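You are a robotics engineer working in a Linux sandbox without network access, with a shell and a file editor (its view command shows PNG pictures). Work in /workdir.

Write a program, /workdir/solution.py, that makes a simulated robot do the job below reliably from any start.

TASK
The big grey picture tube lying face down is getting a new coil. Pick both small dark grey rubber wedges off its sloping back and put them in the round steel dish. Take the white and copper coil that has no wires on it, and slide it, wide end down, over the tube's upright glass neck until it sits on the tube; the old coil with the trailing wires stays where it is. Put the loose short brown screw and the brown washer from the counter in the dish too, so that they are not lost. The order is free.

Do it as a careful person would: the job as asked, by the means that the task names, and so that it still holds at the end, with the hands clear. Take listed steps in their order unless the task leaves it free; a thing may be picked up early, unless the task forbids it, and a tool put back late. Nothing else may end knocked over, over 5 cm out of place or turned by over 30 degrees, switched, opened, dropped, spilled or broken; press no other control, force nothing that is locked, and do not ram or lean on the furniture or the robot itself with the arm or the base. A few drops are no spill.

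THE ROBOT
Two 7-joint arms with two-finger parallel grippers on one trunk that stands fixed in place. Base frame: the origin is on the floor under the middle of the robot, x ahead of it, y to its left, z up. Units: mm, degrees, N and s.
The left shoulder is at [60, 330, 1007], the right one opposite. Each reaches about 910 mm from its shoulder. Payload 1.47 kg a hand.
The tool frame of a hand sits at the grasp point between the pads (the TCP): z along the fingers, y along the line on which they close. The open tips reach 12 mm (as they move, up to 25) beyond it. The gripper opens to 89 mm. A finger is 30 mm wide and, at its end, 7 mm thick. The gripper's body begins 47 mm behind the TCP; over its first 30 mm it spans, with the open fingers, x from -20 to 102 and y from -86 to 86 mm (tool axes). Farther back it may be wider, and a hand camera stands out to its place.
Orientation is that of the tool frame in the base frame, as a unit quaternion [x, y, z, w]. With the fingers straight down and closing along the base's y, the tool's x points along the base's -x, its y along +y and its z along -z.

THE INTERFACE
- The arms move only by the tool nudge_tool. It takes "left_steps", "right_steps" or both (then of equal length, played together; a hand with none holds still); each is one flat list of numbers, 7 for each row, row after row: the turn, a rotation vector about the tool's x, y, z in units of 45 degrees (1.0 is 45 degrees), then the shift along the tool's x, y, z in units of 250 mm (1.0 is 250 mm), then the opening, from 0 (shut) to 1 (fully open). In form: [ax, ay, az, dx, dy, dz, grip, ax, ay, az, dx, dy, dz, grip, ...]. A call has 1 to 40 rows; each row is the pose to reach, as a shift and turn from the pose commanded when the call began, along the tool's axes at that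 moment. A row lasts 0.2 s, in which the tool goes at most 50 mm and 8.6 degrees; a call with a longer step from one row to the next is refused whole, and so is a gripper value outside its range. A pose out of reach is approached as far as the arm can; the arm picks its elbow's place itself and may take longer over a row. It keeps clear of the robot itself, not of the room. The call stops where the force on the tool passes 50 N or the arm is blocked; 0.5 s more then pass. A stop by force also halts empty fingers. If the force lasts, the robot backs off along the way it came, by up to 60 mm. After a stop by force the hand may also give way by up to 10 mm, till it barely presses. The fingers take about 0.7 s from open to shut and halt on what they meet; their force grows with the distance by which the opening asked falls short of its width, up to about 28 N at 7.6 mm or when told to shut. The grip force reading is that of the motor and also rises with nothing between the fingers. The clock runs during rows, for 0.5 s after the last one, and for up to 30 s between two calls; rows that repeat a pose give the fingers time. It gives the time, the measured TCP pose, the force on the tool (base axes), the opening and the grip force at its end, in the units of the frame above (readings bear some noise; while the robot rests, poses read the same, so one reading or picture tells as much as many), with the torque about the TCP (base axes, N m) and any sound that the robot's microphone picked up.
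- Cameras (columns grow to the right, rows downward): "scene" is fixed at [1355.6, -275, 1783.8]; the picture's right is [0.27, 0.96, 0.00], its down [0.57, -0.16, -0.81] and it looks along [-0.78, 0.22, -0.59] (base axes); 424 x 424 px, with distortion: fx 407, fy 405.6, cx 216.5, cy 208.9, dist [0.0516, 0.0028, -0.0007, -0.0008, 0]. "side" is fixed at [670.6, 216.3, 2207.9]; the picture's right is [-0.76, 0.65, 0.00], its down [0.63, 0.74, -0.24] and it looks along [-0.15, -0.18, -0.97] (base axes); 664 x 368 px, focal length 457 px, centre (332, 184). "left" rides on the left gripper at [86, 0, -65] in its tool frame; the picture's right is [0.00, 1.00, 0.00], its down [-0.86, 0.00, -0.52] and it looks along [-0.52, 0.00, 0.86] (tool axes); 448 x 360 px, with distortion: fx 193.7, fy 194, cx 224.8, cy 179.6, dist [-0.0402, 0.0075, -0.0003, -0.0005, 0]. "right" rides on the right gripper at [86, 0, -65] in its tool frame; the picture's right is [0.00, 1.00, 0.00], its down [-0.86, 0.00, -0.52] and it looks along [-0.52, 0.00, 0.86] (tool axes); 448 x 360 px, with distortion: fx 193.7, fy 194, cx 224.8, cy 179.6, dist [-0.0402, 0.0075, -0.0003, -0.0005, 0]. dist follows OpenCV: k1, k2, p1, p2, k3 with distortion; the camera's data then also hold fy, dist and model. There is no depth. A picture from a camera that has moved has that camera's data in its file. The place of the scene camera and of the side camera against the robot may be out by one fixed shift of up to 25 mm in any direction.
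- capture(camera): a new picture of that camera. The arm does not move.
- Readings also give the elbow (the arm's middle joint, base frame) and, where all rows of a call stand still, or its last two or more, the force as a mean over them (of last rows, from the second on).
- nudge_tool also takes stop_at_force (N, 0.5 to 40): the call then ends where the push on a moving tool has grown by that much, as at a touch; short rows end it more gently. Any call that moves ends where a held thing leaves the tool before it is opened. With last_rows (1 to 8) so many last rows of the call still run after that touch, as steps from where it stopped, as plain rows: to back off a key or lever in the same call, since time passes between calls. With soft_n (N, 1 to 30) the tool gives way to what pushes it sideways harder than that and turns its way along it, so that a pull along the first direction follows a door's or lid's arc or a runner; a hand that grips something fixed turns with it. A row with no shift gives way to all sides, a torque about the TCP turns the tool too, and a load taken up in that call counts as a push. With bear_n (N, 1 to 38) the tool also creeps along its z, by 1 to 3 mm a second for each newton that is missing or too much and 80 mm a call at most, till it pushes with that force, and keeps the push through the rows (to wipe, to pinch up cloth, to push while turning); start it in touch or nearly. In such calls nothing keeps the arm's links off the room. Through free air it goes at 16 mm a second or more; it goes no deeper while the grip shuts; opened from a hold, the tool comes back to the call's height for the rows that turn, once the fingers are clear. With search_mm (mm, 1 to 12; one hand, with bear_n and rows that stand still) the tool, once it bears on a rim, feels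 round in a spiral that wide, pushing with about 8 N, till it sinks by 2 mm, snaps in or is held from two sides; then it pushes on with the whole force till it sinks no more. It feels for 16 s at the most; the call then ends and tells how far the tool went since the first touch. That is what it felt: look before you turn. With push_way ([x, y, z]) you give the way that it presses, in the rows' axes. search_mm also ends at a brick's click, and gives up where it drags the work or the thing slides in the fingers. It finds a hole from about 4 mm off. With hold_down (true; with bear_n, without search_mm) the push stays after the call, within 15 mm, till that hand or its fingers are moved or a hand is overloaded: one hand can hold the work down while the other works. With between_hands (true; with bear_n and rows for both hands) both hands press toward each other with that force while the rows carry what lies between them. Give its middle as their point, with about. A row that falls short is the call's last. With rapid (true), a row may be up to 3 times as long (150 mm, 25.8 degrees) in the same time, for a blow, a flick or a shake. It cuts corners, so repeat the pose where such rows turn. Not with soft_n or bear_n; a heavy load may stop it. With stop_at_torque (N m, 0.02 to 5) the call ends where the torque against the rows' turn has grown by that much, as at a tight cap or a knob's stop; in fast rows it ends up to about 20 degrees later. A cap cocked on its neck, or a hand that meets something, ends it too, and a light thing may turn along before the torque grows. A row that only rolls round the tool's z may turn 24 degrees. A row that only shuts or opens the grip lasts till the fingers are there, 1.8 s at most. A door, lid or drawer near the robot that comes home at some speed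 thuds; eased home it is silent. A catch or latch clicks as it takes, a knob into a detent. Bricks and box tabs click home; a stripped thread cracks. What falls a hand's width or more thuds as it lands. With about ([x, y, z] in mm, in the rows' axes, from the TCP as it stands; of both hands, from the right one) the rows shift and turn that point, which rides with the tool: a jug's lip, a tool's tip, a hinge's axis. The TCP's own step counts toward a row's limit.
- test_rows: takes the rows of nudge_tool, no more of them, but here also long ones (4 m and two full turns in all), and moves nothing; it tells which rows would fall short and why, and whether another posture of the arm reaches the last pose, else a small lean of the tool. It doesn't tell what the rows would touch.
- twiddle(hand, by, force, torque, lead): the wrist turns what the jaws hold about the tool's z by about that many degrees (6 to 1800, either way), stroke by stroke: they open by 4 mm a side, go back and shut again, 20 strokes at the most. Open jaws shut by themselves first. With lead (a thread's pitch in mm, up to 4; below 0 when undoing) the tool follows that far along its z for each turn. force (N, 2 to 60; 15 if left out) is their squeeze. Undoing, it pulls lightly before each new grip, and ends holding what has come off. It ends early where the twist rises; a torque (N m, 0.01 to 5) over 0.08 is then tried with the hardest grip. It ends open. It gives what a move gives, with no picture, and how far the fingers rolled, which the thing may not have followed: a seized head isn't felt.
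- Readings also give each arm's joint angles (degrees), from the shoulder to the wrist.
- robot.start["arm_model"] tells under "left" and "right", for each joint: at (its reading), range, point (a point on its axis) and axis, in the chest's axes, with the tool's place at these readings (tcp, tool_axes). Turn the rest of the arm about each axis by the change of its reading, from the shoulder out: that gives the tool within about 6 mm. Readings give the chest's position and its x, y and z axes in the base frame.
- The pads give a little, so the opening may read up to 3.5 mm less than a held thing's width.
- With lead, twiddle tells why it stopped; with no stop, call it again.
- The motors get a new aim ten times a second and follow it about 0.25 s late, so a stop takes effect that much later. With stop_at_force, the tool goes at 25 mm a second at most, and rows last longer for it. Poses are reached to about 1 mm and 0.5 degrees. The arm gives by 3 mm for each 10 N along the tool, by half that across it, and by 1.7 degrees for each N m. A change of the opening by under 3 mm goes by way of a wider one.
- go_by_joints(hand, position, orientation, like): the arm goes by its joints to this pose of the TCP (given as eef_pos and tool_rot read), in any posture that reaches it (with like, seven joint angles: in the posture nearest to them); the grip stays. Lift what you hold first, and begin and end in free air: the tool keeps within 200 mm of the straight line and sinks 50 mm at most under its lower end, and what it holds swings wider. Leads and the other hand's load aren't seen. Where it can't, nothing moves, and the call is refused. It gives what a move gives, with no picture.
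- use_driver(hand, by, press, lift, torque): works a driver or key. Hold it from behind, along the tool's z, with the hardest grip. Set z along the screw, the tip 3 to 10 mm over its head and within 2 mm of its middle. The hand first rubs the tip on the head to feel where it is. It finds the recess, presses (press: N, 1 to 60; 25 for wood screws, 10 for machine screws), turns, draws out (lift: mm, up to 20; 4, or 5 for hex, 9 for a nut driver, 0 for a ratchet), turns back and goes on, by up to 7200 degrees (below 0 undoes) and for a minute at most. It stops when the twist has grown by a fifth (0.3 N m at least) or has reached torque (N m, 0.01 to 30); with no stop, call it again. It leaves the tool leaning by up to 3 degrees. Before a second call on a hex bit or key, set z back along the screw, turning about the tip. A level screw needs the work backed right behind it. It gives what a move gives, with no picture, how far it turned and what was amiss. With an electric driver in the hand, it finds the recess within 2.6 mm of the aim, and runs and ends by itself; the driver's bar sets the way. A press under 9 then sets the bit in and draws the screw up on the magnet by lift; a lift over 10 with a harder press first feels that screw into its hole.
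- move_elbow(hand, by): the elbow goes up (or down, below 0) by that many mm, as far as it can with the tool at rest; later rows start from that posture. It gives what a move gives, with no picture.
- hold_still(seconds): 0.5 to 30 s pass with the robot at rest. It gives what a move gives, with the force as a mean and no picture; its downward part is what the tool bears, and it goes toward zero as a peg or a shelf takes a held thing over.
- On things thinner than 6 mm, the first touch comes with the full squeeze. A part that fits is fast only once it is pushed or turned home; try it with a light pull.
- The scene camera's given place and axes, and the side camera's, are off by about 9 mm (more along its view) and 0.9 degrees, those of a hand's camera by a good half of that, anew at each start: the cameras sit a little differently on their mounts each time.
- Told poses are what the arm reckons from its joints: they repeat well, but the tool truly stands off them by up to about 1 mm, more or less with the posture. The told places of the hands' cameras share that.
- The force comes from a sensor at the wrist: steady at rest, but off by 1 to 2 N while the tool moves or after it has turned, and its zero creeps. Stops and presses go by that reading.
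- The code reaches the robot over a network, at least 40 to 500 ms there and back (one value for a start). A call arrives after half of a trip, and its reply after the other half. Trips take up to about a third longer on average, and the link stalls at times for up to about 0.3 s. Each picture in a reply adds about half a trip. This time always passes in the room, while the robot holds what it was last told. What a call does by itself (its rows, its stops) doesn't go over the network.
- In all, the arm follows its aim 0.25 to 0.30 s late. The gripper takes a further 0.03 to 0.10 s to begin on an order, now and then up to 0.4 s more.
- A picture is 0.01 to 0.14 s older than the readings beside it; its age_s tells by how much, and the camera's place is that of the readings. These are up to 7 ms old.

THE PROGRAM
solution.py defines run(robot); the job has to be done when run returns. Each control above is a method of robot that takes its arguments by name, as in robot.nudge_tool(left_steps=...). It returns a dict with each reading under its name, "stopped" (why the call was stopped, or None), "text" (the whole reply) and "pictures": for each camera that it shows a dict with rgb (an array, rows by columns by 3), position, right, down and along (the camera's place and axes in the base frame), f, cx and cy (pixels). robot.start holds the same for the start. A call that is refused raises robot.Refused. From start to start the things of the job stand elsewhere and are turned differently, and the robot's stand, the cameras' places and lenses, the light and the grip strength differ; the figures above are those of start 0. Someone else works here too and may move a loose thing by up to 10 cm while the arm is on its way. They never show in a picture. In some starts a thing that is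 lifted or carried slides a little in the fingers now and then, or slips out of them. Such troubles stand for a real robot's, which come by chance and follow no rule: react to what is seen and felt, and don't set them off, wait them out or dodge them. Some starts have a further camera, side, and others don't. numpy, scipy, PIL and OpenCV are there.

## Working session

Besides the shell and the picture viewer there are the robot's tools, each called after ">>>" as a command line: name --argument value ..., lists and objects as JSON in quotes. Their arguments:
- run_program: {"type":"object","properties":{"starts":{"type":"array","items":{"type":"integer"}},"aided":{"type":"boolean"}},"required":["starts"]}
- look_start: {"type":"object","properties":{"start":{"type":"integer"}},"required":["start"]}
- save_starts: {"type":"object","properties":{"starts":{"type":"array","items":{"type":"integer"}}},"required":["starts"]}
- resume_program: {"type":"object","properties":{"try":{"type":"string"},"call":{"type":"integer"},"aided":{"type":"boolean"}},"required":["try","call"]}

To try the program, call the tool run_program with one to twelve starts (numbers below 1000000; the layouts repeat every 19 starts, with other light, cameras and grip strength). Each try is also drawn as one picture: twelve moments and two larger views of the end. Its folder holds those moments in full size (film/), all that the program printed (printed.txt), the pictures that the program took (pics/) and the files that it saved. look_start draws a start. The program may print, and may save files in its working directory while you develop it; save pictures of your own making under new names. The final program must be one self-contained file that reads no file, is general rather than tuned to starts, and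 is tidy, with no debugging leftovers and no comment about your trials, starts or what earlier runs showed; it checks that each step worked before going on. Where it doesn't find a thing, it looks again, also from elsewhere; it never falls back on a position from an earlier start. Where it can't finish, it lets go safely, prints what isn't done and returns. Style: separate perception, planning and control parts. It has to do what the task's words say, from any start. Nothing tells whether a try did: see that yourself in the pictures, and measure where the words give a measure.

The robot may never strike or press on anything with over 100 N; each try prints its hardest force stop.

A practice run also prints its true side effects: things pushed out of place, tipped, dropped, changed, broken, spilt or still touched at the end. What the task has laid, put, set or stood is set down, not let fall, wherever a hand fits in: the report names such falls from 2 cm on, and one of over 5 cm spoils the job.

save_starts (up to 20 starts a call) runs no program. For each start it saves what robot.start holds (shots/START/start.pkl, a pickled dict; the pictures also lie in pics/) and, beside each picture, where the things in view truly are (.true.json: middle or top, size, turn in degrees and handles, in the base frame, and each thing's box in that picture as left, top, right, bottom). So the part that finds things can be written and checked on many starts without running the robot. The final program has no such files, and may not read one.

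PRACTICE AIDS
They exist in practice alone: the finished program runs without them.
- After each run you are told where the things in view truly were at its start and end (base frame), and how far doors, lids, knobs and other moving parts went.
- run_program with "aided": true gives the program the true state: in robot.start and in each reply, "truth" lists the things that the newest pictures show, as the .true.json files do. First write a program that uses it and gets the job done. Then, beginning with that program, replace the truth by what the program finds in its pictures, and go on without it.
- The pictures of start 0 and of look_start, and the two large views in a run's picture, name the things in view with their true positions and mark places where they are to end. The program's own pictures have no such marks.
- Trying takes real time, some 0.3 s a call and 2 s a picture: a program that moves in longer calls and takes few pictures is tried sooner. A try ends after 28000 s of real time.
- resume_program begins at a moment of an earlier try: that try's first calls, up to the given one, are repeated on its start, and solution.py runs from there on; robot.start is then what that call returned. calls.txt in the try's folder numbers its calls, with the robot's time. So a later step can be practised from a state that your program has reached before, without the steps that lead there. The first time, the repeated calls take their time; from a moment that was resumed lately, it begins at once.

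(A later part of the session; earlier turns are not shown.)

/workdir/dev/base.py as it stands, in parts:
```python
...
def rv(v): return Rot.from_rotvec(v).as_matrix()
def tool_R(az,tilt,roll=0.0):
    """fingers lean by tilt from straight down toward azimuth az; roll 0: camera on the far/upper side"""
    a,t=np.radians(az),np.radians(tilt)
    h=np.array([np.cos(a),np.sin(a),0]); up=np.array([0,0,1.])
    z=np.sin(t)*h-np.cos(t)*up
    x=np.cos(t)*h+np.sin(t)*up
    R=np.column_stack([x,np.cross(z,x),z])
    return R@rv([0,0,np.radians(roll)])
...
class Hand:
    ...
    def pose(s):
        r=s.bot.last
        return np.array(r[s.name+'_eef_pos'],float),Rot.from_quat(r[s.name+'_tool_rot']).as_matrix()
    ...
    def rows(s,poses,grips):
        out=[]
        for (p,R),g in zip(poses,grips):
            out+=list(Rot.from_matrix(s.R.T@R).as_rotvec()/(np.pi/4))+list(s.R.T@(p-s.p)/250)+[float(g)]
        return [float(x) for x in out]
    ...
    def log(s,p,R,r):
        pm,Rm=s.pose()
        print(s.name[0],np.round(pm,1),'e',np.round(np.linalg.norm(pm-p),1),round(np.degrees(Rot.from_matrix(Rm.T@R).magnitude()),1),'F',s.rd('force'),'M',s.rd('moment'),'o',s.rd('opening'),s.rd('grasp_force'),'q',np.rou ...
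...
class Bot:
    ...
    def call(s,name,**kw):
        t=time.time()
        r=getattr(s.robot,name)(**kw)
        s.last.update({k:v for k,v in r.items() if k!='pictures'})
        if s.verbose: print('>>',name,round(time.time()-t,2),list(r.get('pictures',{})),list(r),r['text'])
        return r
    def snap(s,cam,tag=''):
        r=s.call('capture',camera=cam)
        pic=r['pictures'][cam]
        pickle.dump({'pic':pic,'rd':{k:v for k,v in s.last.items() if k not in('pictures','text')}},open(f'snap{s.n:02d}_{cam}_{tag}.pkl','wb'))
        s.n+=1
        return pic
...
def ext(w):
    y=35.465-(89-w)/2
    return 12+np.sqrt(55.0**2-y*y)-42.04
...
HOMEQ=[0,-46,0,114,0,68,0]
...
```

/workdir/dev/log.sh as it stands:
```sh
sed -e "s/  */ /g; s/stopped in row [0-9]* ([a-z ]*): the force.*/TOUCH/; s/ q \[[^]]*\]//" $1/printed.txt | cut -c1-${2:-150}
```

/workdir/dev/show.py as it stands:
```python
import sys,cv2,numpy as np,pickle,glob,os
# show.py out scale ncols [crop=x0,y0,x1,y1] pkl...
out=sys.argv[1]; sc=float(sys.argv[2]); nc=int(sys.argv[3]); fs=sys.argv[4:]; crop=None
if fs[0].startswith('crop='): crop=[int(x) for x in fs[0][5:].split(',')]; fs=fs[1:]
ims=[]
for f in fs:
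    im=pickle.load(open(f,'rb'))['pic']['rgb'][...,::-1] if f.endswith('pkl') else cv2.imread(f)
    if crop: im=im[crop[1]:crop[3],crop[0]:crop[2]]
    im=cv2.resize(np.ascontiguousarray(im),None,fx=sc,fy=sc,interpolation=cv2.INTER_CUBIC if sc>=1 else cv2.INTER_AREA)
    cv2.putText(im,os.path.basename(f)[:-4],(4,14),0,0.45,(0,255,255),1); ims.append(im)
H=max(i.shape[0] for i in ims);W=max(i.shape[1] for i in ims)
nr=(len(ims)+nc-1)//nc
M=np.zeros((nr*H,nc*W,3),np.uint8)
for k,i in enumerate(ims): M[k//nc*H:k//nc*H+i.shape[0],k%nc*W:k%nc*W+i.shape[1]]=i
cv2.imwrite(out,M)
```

```bash
cd /workdir; sh dev/log.sh runs/008_start15 120 | sed 's/ M \[[^]]*\]//; s/ F \[[^]]*\]//; s/\.0//g; s/ dz [-0-9.]*//' | sed -n '5,54p'; R=runs/008_start15; python3 dev/show.py pics/b.png 1.3 3 $R/*right_held.pkl $R/*left_held.pkl $R/*_over.pkl $R/*z1220.pkl $R/*_away.pkl $R/*_side.pkl
```

```text
Y pre [721, -106, 955] rel yaw 267 tilt 0 along 40.8 across 0.2 open 72 M [ 09 -0.
r [ 716.1 -107.4 1010.4] e 10.4 0.3 o 72 0.4 TOUCH
Y held [721, -106, 955] rel yaw 267 tilt 0 along 4.9 across 0.1 open 54.5 M [-0.19 0. 0. 
Y lift [722, -106, 1014] rel yaw 267 tilt 1 along 5.8 across 0.7 open 54.5 M [ 0. 04 
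r [ 620. -279.8 1015.4] e 0.4 0.2 o 54.5 27.6 
Y down [625, -278, 955] rel yaw 267 tilt 0 along 5.7 across -0 open 72 M [-03 -0.
az -90 heights [999.7, 999.5, 998.9, 987.4]
Y ring [623, -278, 955] rel yaw 15 tilt 0 along 0.1 across 2 open 58 M [-01 0.34 
Y collar [622, -278, 955] rel yaw 15 tilt 0 along -0.7 across 0.6 open 36 M [ 0. -0.2
az -75 heights [999.1, 995, 987.5, 987.6]
Y ring [623, -278, 955] rel yaw 360 tilt 0 along -0.4 across -0.7 open 51.7 M [ 0.15 -0
Y collar [623, -278, 955] rel yaw 360 tilt 0 along 0.7 across 0.3 open 37.2 M [-02 0.
az -60 heights [999.6, 996.8, 987.6, 987.7]
Y ring [623, -278, 955] rel yaw 345 tilt 0 along 0.1 across -0.7 open 51.2 M [ 07 -0
Y collar [622, -278, 955] rel yaw 345 tilt 0 along -0.1 across 0.5 open 36 M [-01 0
az -45 heights [999.5, 999.6, 998.6, 987.7]
Y ring [624, -276, 955] rel yaw 331 tilt 0 along -0.1 across -2.9 open 57.3 M [-03 0.
Y collar [624, -277, 955] rel yaw 331 tilt 0 along 0.9 across 0.4 open 37.2 M [-01 0
az -30 heights [999.7, 999.5, 999.6, 987.7]
Y ring [625, -273, 955] rel yaw 317 tilt 0 along -1 across -3.3 open 59.2 M [ 0.15 -0
Y collar [626, -274, 955] rel yaw 318 tilt 0 along 2.3 across 0.4 open 36.4 M [ 0.12 -0
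az -15 heights [1007.5, 999.5, 999.5, 987.4]
Y ring [627, -270, 955] rel yaw 303 tilt 0 along -0 across -3.3 open 60.1 M [ 0.11 -0.
Y collar [627, -267, 955] rel yaw 304 tilt 0 along -0.8 across -2.9 open 44.4 M [ 07 -0
az 0 heights [1007.7, 1007.6, 998.6, 987.5]
Y ring [627, -264, 955] rel yaw 289 tilt 0 along 0.3 across -2.6 open 58.8 M [ 09 -01 
Y collar [627, -260, 955] rel yaw 290 tilt 0 along -0.1 across -4 open 46.1 M [-0.14 
az 15 heights [1007.7, 1007.7, 987.6, 987.4]
Y ring [627, -260, 955] rel yaw 274 tilt 0 along -0.3 across -0.7 open 54.5 M [-0.26 0.
Y collar [626, -256, 955] rel yaw 274 tilt 0 along -0.2 across -3.6 open 46.8 M [-0.21 0
az 30 heights [1007.8, 1007.5, 987.4, 987.9]
Y ring [626, -256, 955] rel yaw 259 tilt 0 along -0.1 across 0.5 open 54.5 M [0.35 0.31
Y collar [624, -252, 955] rel yaw 259 tilt 0 along 0.4 across -4.5 open 46.3 M [ 01 -
az 45 heights [1007.7, 1006.3, 987.5, 987.6]
Y ring [623, -251, 955] rel yaw 245 tilt 0 along -0 across -1.9 open 57.3 M [ 0.15 0.16 -
Y collar [620, -249, 955] rel yaw 245 tilt 0 along -0.5 across -3.5 open 45.6 M [-0.2 
az 60 heights [1007.4, 999.4, 999, 987.4]
Y ring [618, -247, 955] rel yaw 230 tilt 0 along 0.8 across -2.9 open 60.1 M [-0.11 -0.2
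Y collar [617, -250, 955] rel yaw 222 tilt 0 along -3.6 across 0.8 open 36.4 M [ 05 0
az 75 heights [999.6, 999.2, 999.4, 987.4]
Y ring [614, -250, 955] rel yaw 207 tilt 0 along -0.5 across -3.1 open 60.1 M [-0.18 -0.3
Y collar [614, -250, 955] rel yaw 207 tilt 0 along 0.4 across 0.5 open 37.2 M [-0.13 -0.
Y pre [614, -250, 955] rel yaw 329 tilt 0 along 39.8 across 0 open 72 M [0.3 0.26 0.
l [ 610.4 -246.3 1009.9] e 9.9 0.5 o 72 0.3 TOUCH
Y held [616, -248, 955] rel yaw 329 tilt 0 along 4.6 across -3.2 open 56.8 M [-0.16 0.17
Y lift [617, -249, 1014] rel yaw 329 tilt 1 along 5.8 across -3.3 open 56.8 M [02 0.
Y over [661, 252, 1316] rel yaw 330 tilt 1 along 6.2 across -4 open 56.8 M [0. 0.11 
Y in [661, 252, 1221] rel yaw 330 tilt 1 along 6 across -3.2 open 56.8 M [ 0. 0.17 -0
l [ 655.2 249.3 1259.6] e 0.9 0.2 o 56.8 27.8 
Y z1260 [662, 252, 1201] rel yaw 330 tilt 1 along 6.4 across -3.7 open 56.8 M [-02 0
```

View /workdir/pics/b.png

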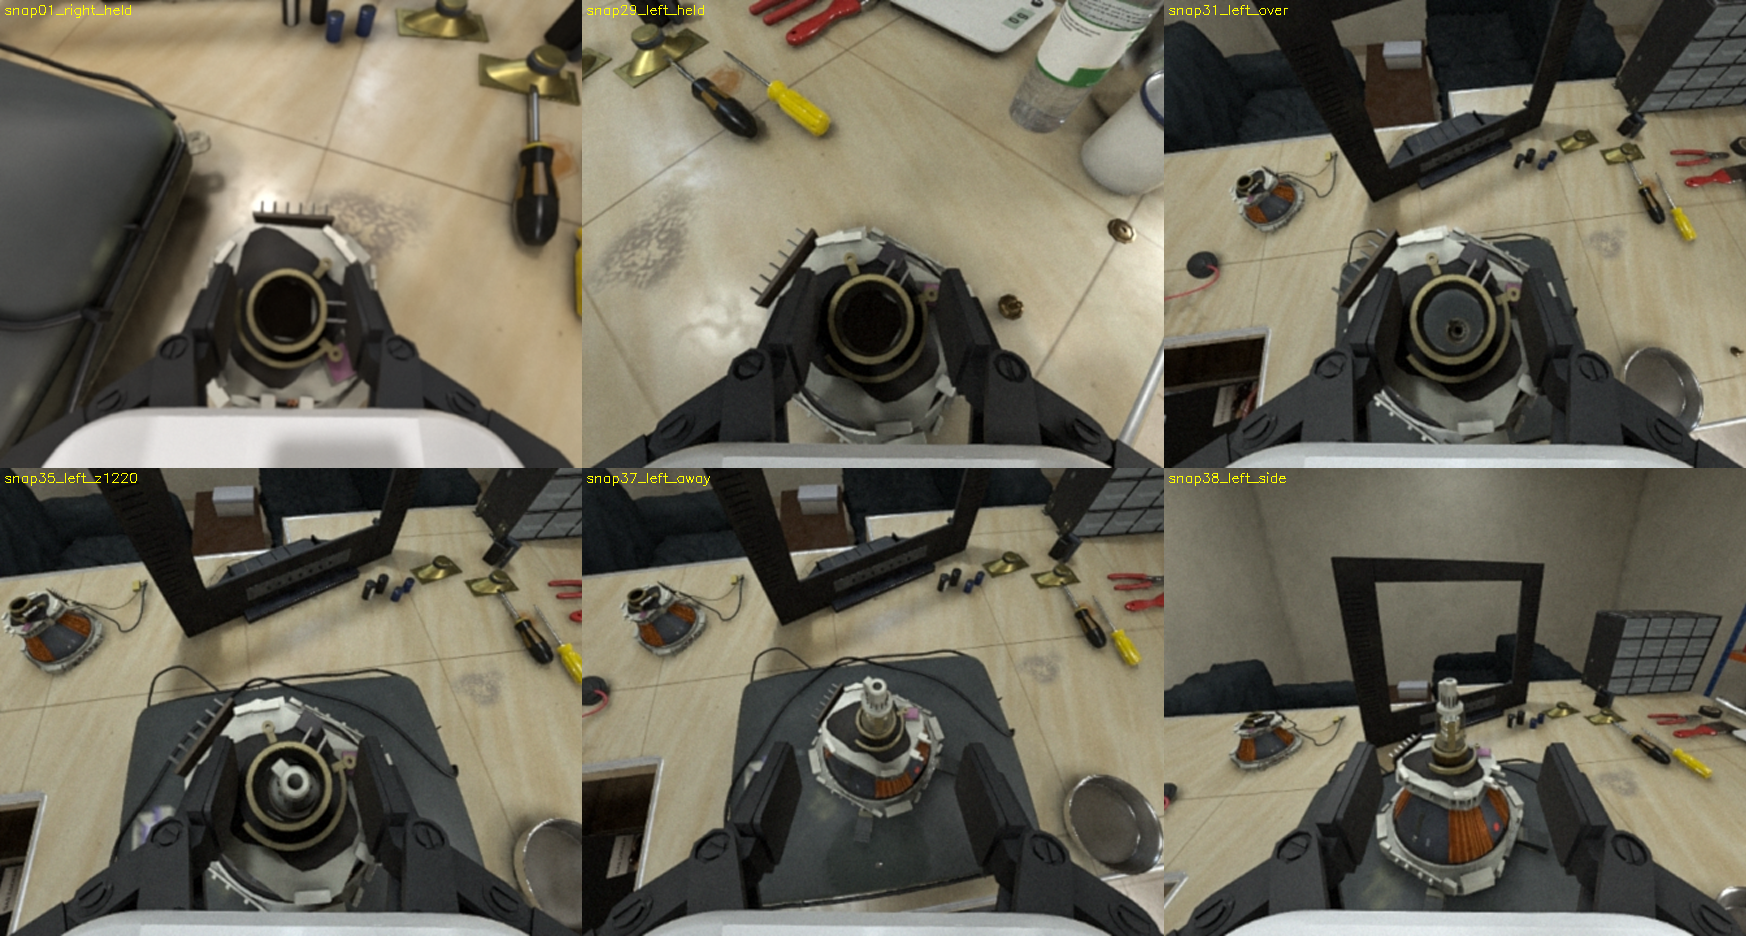

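```bash
cd /workdir
cat > dev/e5.py <<'E'
def both(b,lp,rp):
    out={};P={}
    n=1
    for H,(p,az,t) in ((b.L,lp),(b.Rt,rp)):
        p0,R0=H.pose();R=tool_R(az,t);w=Rot.from_matrix(R0.T@R).as_rotvec();P[H.name]=(H,p0,R0,np.array(p,float),w)
        n=max(n,int(np.ceil(1.5*max(np.linalg.norm(p-p0)/45,np.degrees(np.linalg.norm(w))/8))))
    s=np.r_[np.arange(1,n+1)/n,1];s=s*s*(3-2*s)
    for k,(H,p0,R0,p,w) in P.items():
        H.p,H.R=p0,R0
        out[k+'_steps']=H.rows([(p0+(p-p0)*u,R0@rv(w*u)) for u in s],[0]*len(s))
    r=b.call('nudge_tool',**out)
    e=[round(float(np.linalg.norm(H.pose()[0]-p)),1) for H,_,_,p,_ in P.values()]
    if r['stopped'] or max(e)>3: print('TROUBLE',r['text'])
def run(robot):
    b=Bot(robot)
    for H,y in ((b.L,330),(b.Rt,-330)):
        b.call('go_by_joints',hand=H.name,position=[400,y,1330],orientation=[float(x) for x in Rot.from_matrix(tool_R(0,45)).as_quat()],like=HOMEQ)
    for lp,rp in [(([400,330,1330],0,45),([400,-330,1330],0,45)),
                  (([460,480,1330],-40,55),([520,-110,1320],-35,42)),
                  (([540,300,1330],0,25),([620,-260,1290],5,28)),
                  (([480,110,1330],35,48),([470,-480,1300],45,55))]:
        both(b,lp,rp)
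        b.snap('left','survey');b.snap('right','survey')
E
cat dev/base.py dev/e5.py > solution.py
```

```text
(no output)
```

>>> run_program --starts '[1,2,3,5,7,8,11,12,14,17]'

```text
start 1: the program ran to its end; ended at 24 s after 14 calls; force stops 0; side effects: none; picture: runs/009_start1/film.png
truly, at the start (base frame, mm): rubber wedge middle [523.0, 327.0, 1050.0], turned 163.0 degrees; steel parts dish middle [521.0, -96.0, 921.0], turned 86.0 degrees; rubber wedge middle [576.0, 216.0, 1052.0], turned -112.0 degrees; spare yoke middle [786.0, -89.0, 955.0], turned 146.0 degrees; picture tube middle [637.0, 296.0, 1066.0], turned -90.0 degrees; tube screw middle [484.0, -394.0, 911.0], turned 101.0 degrees; tube washer middle [564.0, -422.0, 901.0], turned 97.0 degrees; lid middle [590.0, -505.0, 1110.0], turned -90.0 degrees; enamel mug middle [470.0, -505.0, 940.0], turned -180.0 degrees; water bottle middle [590.0, -505.0, 1006.0], turned -90.0 degrees; kettle lid middle [478.0, -655.0, 1037.0], turned 180.0 degrees; degaussing lead middle [675.0, 333.0, 1006.0]; stove kettle middle [495.0, -655.0, 1012.0], turned 180.0 degrees
truly, at the end (base frame, mm): rubber wedge middle [523.0, 327.0, 1050.0], turned 163.0 degrees; steel parts dish middle [521.0, -96.0, 921.0], turned 86.0 degrees; rubber wedge middle [576.0, 216.0, 1052.0], turned -112.0 degrees; spare yoke middle [786.0, -89.0, 955.0], turned 146.0 degrees; picture tube middle [637.0, 296.0, 1066.0], turned -90.0 degrees; tube screw middle [484.0, -394.0, 911.0], turned 101.0 degrees; tube washer middle [564.0, -422.0, 901.0], turned 97.0 degrees; lid middle [590.0, -505.0, 1110.0], turned -90.0 degrees; kettle lid middle [478.0, -655.0, 1037.0], turned 180.0 degrees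; water bottle middle [590.0, -505.0, 1006.0], turned -90.0 degrees; enamel mug middle [470.0, -505.0, 940.0], turned -180.0 degrees; stove kettle middle [495.0, -655.0, 1012.0], turned 180.0 degrees; degaussing lead middle [675.0, 333.0, 1006.0]

start 2: the program ran to its end; ended at 24 s after 14 calls; force stops 0; side effects: none; picture: runs/009_start2/film.png
truly, at the start (base frame, mm): rubber wedge middle [573.0, 377.0, 1050.0], turned 163.0 degrees; steel parts dish middle [501.0, -1.0, 921.0], turned 178.0 degrees; rubber wedge middle [626.0, 266.0, 1052.0], turned -112.0 degrees; spare yoke middle [721.0, -131.0, 955.0], turned 35.0 degrees; picture tube middle [687.0, 346.0, 1066.0], turned -90.0 degrees; tube screw middle [672.0, -336.0, 911.0], turned -118.0 degrees; tube washer middle [575.0, -213.0, 901.0], turned 46.0 degrees; lid middle [640.0, -455.0, 1110.0], turned -90.0 degrees; enamel mug middle [520.0, -455.0, 940.0], turned -180.0 degrees; kettle lid middle [528.0, -605.0, 1037.0], turned 180.0 degrees; water bottle middle [640.0, -455.0, 1006.0], turned -90.0 degrees; stove kettle middle [545.0, -605.0, 1012.0], turned 180.0 degrees
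truly, at the end (base frame, mm): rubber wedge middle [573.0, 377.0, 1050.0], turned 163.0 degrees; steel parts dish middle [501.0, -1.0, 921.0], turned 178.0 degrees; rubber wedge middle [626.0, 266.0, 1052.0], turned -112.0 degrees; spare yoke middle [721.0, -131.0, 955.0], turned 35.0 degrees; picture tube middle [687.0, 346.0, 1066.0], turned -90.0 degrees; tube screw middle [672.0, -336.0, 911.0], turned -118.0 degrees; tube washer middle [575.0, -213.0, 901.0], turned 46.0 degrees; lid middle [640.0, -455.0, 1110.0], turned -90.0 degrees; kettle lid middle [528.0, -605.0, 1037.0], turned 180.0 degrees; water bottle middle [640.0, -455.0, 1006.0], turned -90.0 degrees; stove kettle middle [545.0, -605.0, 1012.0], turned 180.0 degrees; enamel mug middle [520.0, -455.0, 940.0], turned -180.0 degrees

start 3: the program ran to its end; ended at 18 s after 14 calls; force stops 0; side effects: none; picture: runs/009_start3/film.png
truly, at the start (base frame, mm): rubber wedge middle [623.0, 227.0, 1050.0], turned 163.0 degrees; steel parts dish middle [586.0, -299.0, 921.0], turned 67.0 degrees; rubber wedge middle [676.0, 116.0, 1052.0], turned -112.0 degrees; spare yoke middle [893.0, -213.0, 955.0], turned 108.0 degrees; picture tube middle [737.0, 196.0, 1066.0], turned -90.0 degrees; tube screw middle [572.0, -479.0, 911.0], turned -106.0 degrees; tube washer middle [700.0, -313.0, 901.0], turned 69.0 degrees; degaussing lead middle [775.0, 233.0, 1006.0]
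truly, at the end (base frame, mm): rubber wedge middle [623.0, 227.0, 1050.0], turned 163.0 degrees; steel parts dish middle [586.0, -299.0, 921.0], turned 67.0 degrees; rubber wedge middle [676.0, 116.0, 1052.0], turned -112.0 degrees; spare yoke middle [893.0, -213.0, 955.0], turned 108.0 degrees; picture tube middle [737.0, 196.0, 1066.0], turned -90.0 degrees; tube screw middle [572.0, -479.0, 911.0], turned -106.0 degrees; tube washer middle [700.0, -313.0, 901.0], turned 69.0 degrees; lid middle [690.0, -605.0, 1110.0], turned -90.0 degrees; kettle lid middle [578.0, -755.0, 1037.0], turned 180.0 degrees; water bottle middle [690.0, -605.0, 1006.0], turned -90.0 degrees; enamel mug middle [570.0, -605.0, 940.0], turned -180.0 degrees; stove kettle middle [595.0, -755.0, 1012.0], turned 180.0 degrees

start 5: the program ran to its end; ended at 22 s after 14 calls; force stops 0; side effects: none; picture: runs/009_start5/film.png
truly, at the start (base frame, mm): rubber wedge middle [573.0, 327.0, 1050.0], turned 163.0 degrees; steel parts dish middle [497.0, -81.0, 921.0], turned 111.0 degrees; rubber wedge middle [626.0, 216.0, 1052.0], turned -112.0 degrees; spare yoke middle [798.0, -48.0, 955.0], turned -11.0 degrees; picture tube middle [687.0, 296.0, 1066.0], turned -90.0 degrees; tube screw middle [632.0, 21.0, 911.0], turned 141.0 degrees; tube washer middle [542.0, -295.0, 901.0], turned -17.0 degrees; lid middle [640.0, -505.0, 1110.0], turned -90.0 degrees; enamel mug middle [520.0, -505.0, 940.0], turned -180.0 degrees; kettle lid middle [528.0, -655.0, 1037.0], turned 180.0 degrees; water bottle middle [640.0, -505.0, 1006.0], turned -90.0 degrees
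truly, at the end (base frame, mm): rubber wedge middle [573.0, 327.0, 1050.0], turned 163.0 degrees; steel parts dish middle [497.0, -81.0, 921.0], turned 111.0 degrees; rubber wedge middle [626.0, 216.0, 1052.0], turned -112.0 degrees; spare yoke middle [798.0, -48.0, 955.0], turned -11.0 degrees; picture tube middle [687.0, 296.0, 1066.0], turned -90.0 degrees; tube screw middle [632.0, 21.0, 911.0], turned 141.0 degrees; tube washer middle [542.0, -295.0, 901.0], turned -17.0 degrees; lid middle [640.0, -505.0, 1110.0], turned -90.0 degrees; kettle lid middle [528.0, -655.0, 1037.0], turned 180.0 degrees; water bottle middle [640.0, -505.0, 1006.0], turned -90.0 degrees; enamel mug middle [520.0, -505.0, 940.0], turned -180.0 degrees; stove kettle middle [545.0, -655.0, 1012.0], turned 180.0 degrees

start 7: the program ran to its end; ended at 17 s after 14 calls; force stops 0; side effects: none; picture: runs/009_start7/film.png
truly, at the start (base frame, mm): rubber wedge middle [623.0, 227.0, 1050.0], turned 163.0 degrees; steel parts dish middle [626.0, -190.0, 921.0], turned 79.0 degrees; rubber wedge middle [676.0, 116.0, 1052.0], turned -112.0 degrees; spare yoke middle [876.0, -162.0, 955.0], turned -145.0 degrees; picture tube middle [737.0, 196.0, 1066.0], turned -90.0 degrees; tube screw middle [540.0, -478.0, 911.0], turned -77.0 degrees; tube washer middle [605.0, -412.0, 901.0], turned 101.0 degrees; degaussing lead middle [775.0, 233.0, 1006.0]
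truly, at the end (base frame, mm): rubber wedge middle [623.0, 227.0, 1050.0], turned 163.0 degrees; steel parts dish middle [626.0, -190.0, 921.0], turned 79.0 degrees; rubber wedge middle [676.0, 116.0, 1052.0], turned -112.0 degrees; spare yoke middle [876.0, -162.0, 955.0], turned -145.0 degrees; picture tube middle [737.0, 196.0, 1066.0], turned -90.0 degrees; tube screw middle [540.0, -478.0, 911.0], turned -77.0 degrees; tube washer middle [605.0, -412.0, 901.0], turned 101.0 degrees; lid middle [690.0, -605.0, 1110.0], turned -90.0 degrees; kettle lid middle [578.0, -755.0, 1037.0], turned 180.0 degrees; water bottle middle [690.0, -605.0, 1006.0], turned -90.0 degrees; enamel mug middle [570.0, -605.0, 940.0], turned -180.0 degrees; stove kettle middle [595.0, -755.0, 1012.0], turned 180.0 degrees

start 8: the program ran to its end; ended at 19 s after 14 calls; force stops 0; side effects: none; picture: runs/009_start8/film.png
truly, at the start (base frame, mm): rubber wedge middle [623.0, 277.0, 1050.0], turned 163.0 degrees; steel parts dish middle [550.0, -212.0, 921.0], turned 58.0 degrees; rubber wedge middle [676.0, 166.0, 1052.0], turned -112.0 degrees; spare yoke middle [752.0, -221.0, 955.0], turned -82.0 degrees; picture tube middle [737.0, 246.0, 1066.0], turned -90.0 degrees; tube screw middle [542.0, -363.0, 911.0], turned -50.0 degrees; tube washer middle [712.0, -329.0, 901.0], turned -24.0 degrees; lid middle [690.0, -555.0, 1110.0], turned -90.0 degrees
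truly, at the end (base frame, mm): rubber wedge middle [623.0, 277.0, 1050.0], turned 163.0 degrees; steel parts dish middle [550.0, -212.0, 921.0], turned 58.0 degrees; rubber wedge middle [676.0, 166.0, 1052.0], turned -112.0 degrees; spare yoke middle [752.0, -221.0, 955.0], turned -82.0 degrees; picture tube middle [737.0, 246.0, 1066.0], turned -90.0 degrees; tube screw middle [542.0, -363.0, 911.0], turned -50.0 degrees; tube washer middle [712.0, -329.0, 901.0], turned -24.0 degrees; lid middle [690.0, -555.0, 1110.0], turned -90.0 degrees; kettle lid middle [578.0, -705.0, 1037.0], turned 180.0 degrees; water bottle middle [690.0, -555.0, 1006.0], turned -90.0 degrees; enamel mug middle [570.0, -555.0, 940.0], turned -180.0 degrees; stove kettle middle [595.0, -705.0, 1012.0], turned 180.0 degrees

start 11: the program ran to its end; ended at 19 s after 14 calls; force stops 0; side effects: none; picture: runs/009_start11/film.png
truly, at the start (base frame, mm): rubber wedge middle [623.0, 327.0, 1050.0], turned 163.0 degrees; steel parts dish middle [612.0, -61.0, 921.0], turned -180.0 degrees; rubber wedge middle [676.0, 216.0, 1052.0], turned -112.0 degrees; spare yoke middle [871.0, -70.0, 955.0], turned -179.0 degrees; picture tube middle [737.0, 296.0, 1066.0], turned -90.0 degrees; tube screw middle [541.0, -355.0, 911.0], turned -68.0 degrees; tube washer middle [613.0, -179.0, 901.0], turned -64.0 degrees; lid middle [690.0, -505.0, 1110.0], turned -90.0 degrees; enamel mug middle [570.0, -505.0, 940.0], turned -180.0 degrees
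truly, at the end (base frame, mm): rubber wedge middle [623.0, 327.0, 1050.0], turned 163.0 degrees; steel parts dish middle [612.0, -61.0, 921.0], turned -180.0 degrees; rubber wedge middle [676.0, 216.0, 1052.0], turned -112.0 degrees; spare yoke middle [871.0, -70.0, 955.0], turned -179.0 degrees; picture tube middle [737.0, 296.0, 1066.0], turned -90.0 degrees; tube screw middle [541.0, -355.0, 911.0], turned -68.0 degrees; tube washer middle [613.0, -179.0, 901.0], turned -64.0 degrees; lid middle [690.0, -505.0, 1110.0], turned -90.0 degrees; kettle lid middle [578.0, -655.0, 1037.0], turned 180.0 degrees; water bottle middle [690.0, -505.0, 1006.0], turned -90.0 degrees; enamel mug middle [570.0, -505.0, 940.0], turned -180.0 degrees; stove kettle middle [595.0, -655.0, 1012.0], turned 180.0 degrees

start 12: the program ran to its end; ended at 19 s after 14 calls; force stops 0; side effects: none; picture: runs/009_start12/film.png
truly, at the start (base frame, mm): rubber wedge middle [623.0, 277.0, 1050.0], turned 163.0 degrees; steel parts dish middle [633.0, -117.0, 921.0], turned 118.0 degrees; rubber wedge middle [676.0, 166.0, 1052.0], turned -112.0 degrees; spare yoke middle [891.0, -97.0, 955.0], turned 0.0 degrees; picture tube middle [737.0, 246.0, 1066.0], turned -90.0 degrees; tube screw middle [717.0, -308.0, 911.0], turned 137.0 degrees; tube washer middle [582.0, -354.0, 901.0], turned -142.0 degrees; lid middle [690.0, -555.0, 1110.0], turned -90.0 degrees
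truly, at the end (base frame, mm): rubber wedge middle [623.0, 277.0, 1050.0], turned 163.0 degrees; steel parts dish middle [633.0, -117.0, 921.0], turned 118.0 degrees; rubber wedge middle [676.0, 166.0, 1052.0], turned -112.0 degrees; spare yoke middle [891.0, -97.0, 955.0], turned 0.0 degrees; picture tube middle [737.0, 246.0, 1066.0], turned -90.0 degrees; tube screw middle [717.0, -308.0, 911.0], turned 137.0 degrees; tube washer middle [582.0, -354.0, 901.0], turned -142.0 degrees; lid middle [690.0, -555.0, 1110.0], turned -90.0 degrees; kettle lid middle [578.0, -705.0, 1037.0], turned 180.0 degrees; water bottle middle [690.0, -555.0, 1006.0], turned -90.0 degrees; enamel mug middle [570.0, -555.0, 940.0], turned -180.0 degrees; stove kettle middle [595.0, -705.0, 1012.0], turned 180.0 degrees

start 14: the program ran to its end; ended at 19 s after 14 calls; force stops 0; side effects: none; picture: runs/009_start14/film.png
truly, at the start (base frame, mm): rubber wedge middle [573.0, 277.0, 1050.0], turned 163.0 degrees; steel parts dish middle [486.0, -153.0, 921.0], turned 170.0 degrees; rubber wedge middle [626.0, 166.0, 1052.0], turned -112.0 degrees; spare yoke middle [764.0, -154.0, 955.0], turned 164.0 degrees; picture tube middle [687.0, 246.0, 1066.0], turned -90.0 degrees; tube screw middle [614.0, -350.0, 911.0], turned 105.0 degrees; tube washer middle [493.0, -474.0, 901.0], turned 137.0 degrees; lid middle [640.0, -555.0, 1110.0], turned -90.0 degrees; enamel mug middle [520.0, -555.0, 940.0], turned -180.0 degrees
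truly, at the end (base frame, mm): rubber wedge middle [573.0, 277.0, 1050.0], turned 163.0 degrees; steel parts dish middle [486.0, -153.0, 921.0], turned 170.0 degrees; rubber wedge middle [626.0, 166.0, 1052.0], turned -112.0 degrees; spare yoke middle [764.0, -154.0, 955.0], turned 164.0 degrees; picture tube middle [687.0, 246.0, 1066.0], turned -90.0 degrees; tube screw middle [614.0, -350.0, 911.0], turned 105.0 degrees; tube washer middle [493.0, -474.0, 901.0], turned 137.0 degrees; lid middle [640.0, -555.0, 1110.0], turned -90.0 degrees; kettle lid middle [528.0, -705.0, 1037.0], turned 180.0 degrees; water bottle middle [640.0, -555.0, 1006.0], turned -90.0 degrees; enamel mug middle [520.0, -555.0, 940.0], turned -180.0 degrees; stove kettle middle [545.0, -705.0, 1012.0], turned 180.0 degrees; degaussing lead middle [725.0, 283.0, 1006.0]

start 17: the program ran to its end; ended at 18 s after 14 calls; force stops 0; side effects: none; picture: runs/009_start17/film.png
truly, at the start (base frame, mm): rubber wedge middle [573.0, 327.0, 1050.0], turned 163.0 degrees; steel parts dish middle [518.0, -63.0, 921.0], turned 109.0 degrees; rubber wedge middle [626.0, 216.0, 1052.0], turned -112.0 degrees; spare yoke middle [852.0, -130.0, 955.0], turned -177.0 degrees; picture tube middle [687.0, 296.0, 1066.0], turned -90.0 degrees; tube screw middle [690.0, -358.0, 911.0], turned 33.0 degrees; tube washer middle [461.0, -204.0, 901.0], turned 146.0 degrees; lid middle [640.0, -505.0, 1110.0], turned -90.0 degrees; enamel mug middle [520.0, -505.0, 940.0], turned -180.0 degrees; kettle lid middle [528.0, -655.0, 1037.0], turned 180.0 degrees; water bottle middle [640.0, -505.0, 1006.0], turned -90.0 degrees
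truly, at the end (base frame, mm): rubber wedge middle [573.0, 327.0, 1050.0], turned 163.0 degrees; steel parts dish middle [518.0, -63.0, 921.0], turned 109.0 degrees; rubber wedge middle [626.0, 216.0, 1052.0], turned -112.0 degrees; spare yoke middle [852.0, -130.0, 955.0], turned -177.0 degrees; picture tube middle [687.0, 296.0, 1066.0], turned -90.0 degrees; tube screw middle [690.0, -358.0, 911.0], turned 33.0 degrees; tube washer middle [461.0, -204.0, 901.0], turned 146.0 degrees; lid middle [640.0, -505.0, 1110.0], turned -90.0 degrees; kettle lid middle [528.0, -655.0, 1037.0], turned 180.0 degrees; water bottle middle [640.0, -505.0, 1006.0], turned -90.0 degrees; enamel mug middle [520.0, -505.0, 940.0], turned -180.0 degrees; stove kettle middle [545.0, -655.0, 1012.0], turned 180.0 degrees
```

```bash
cd /workdir; grep -l TROUBLE runs/009*/printed.txt; python3 dev/show.py pics/b.png 1 4 runs/009_start1/snap0[0246]*.pkl runs/009_start1/snap0[1357]*.pkl
```

```text
(no output)
```

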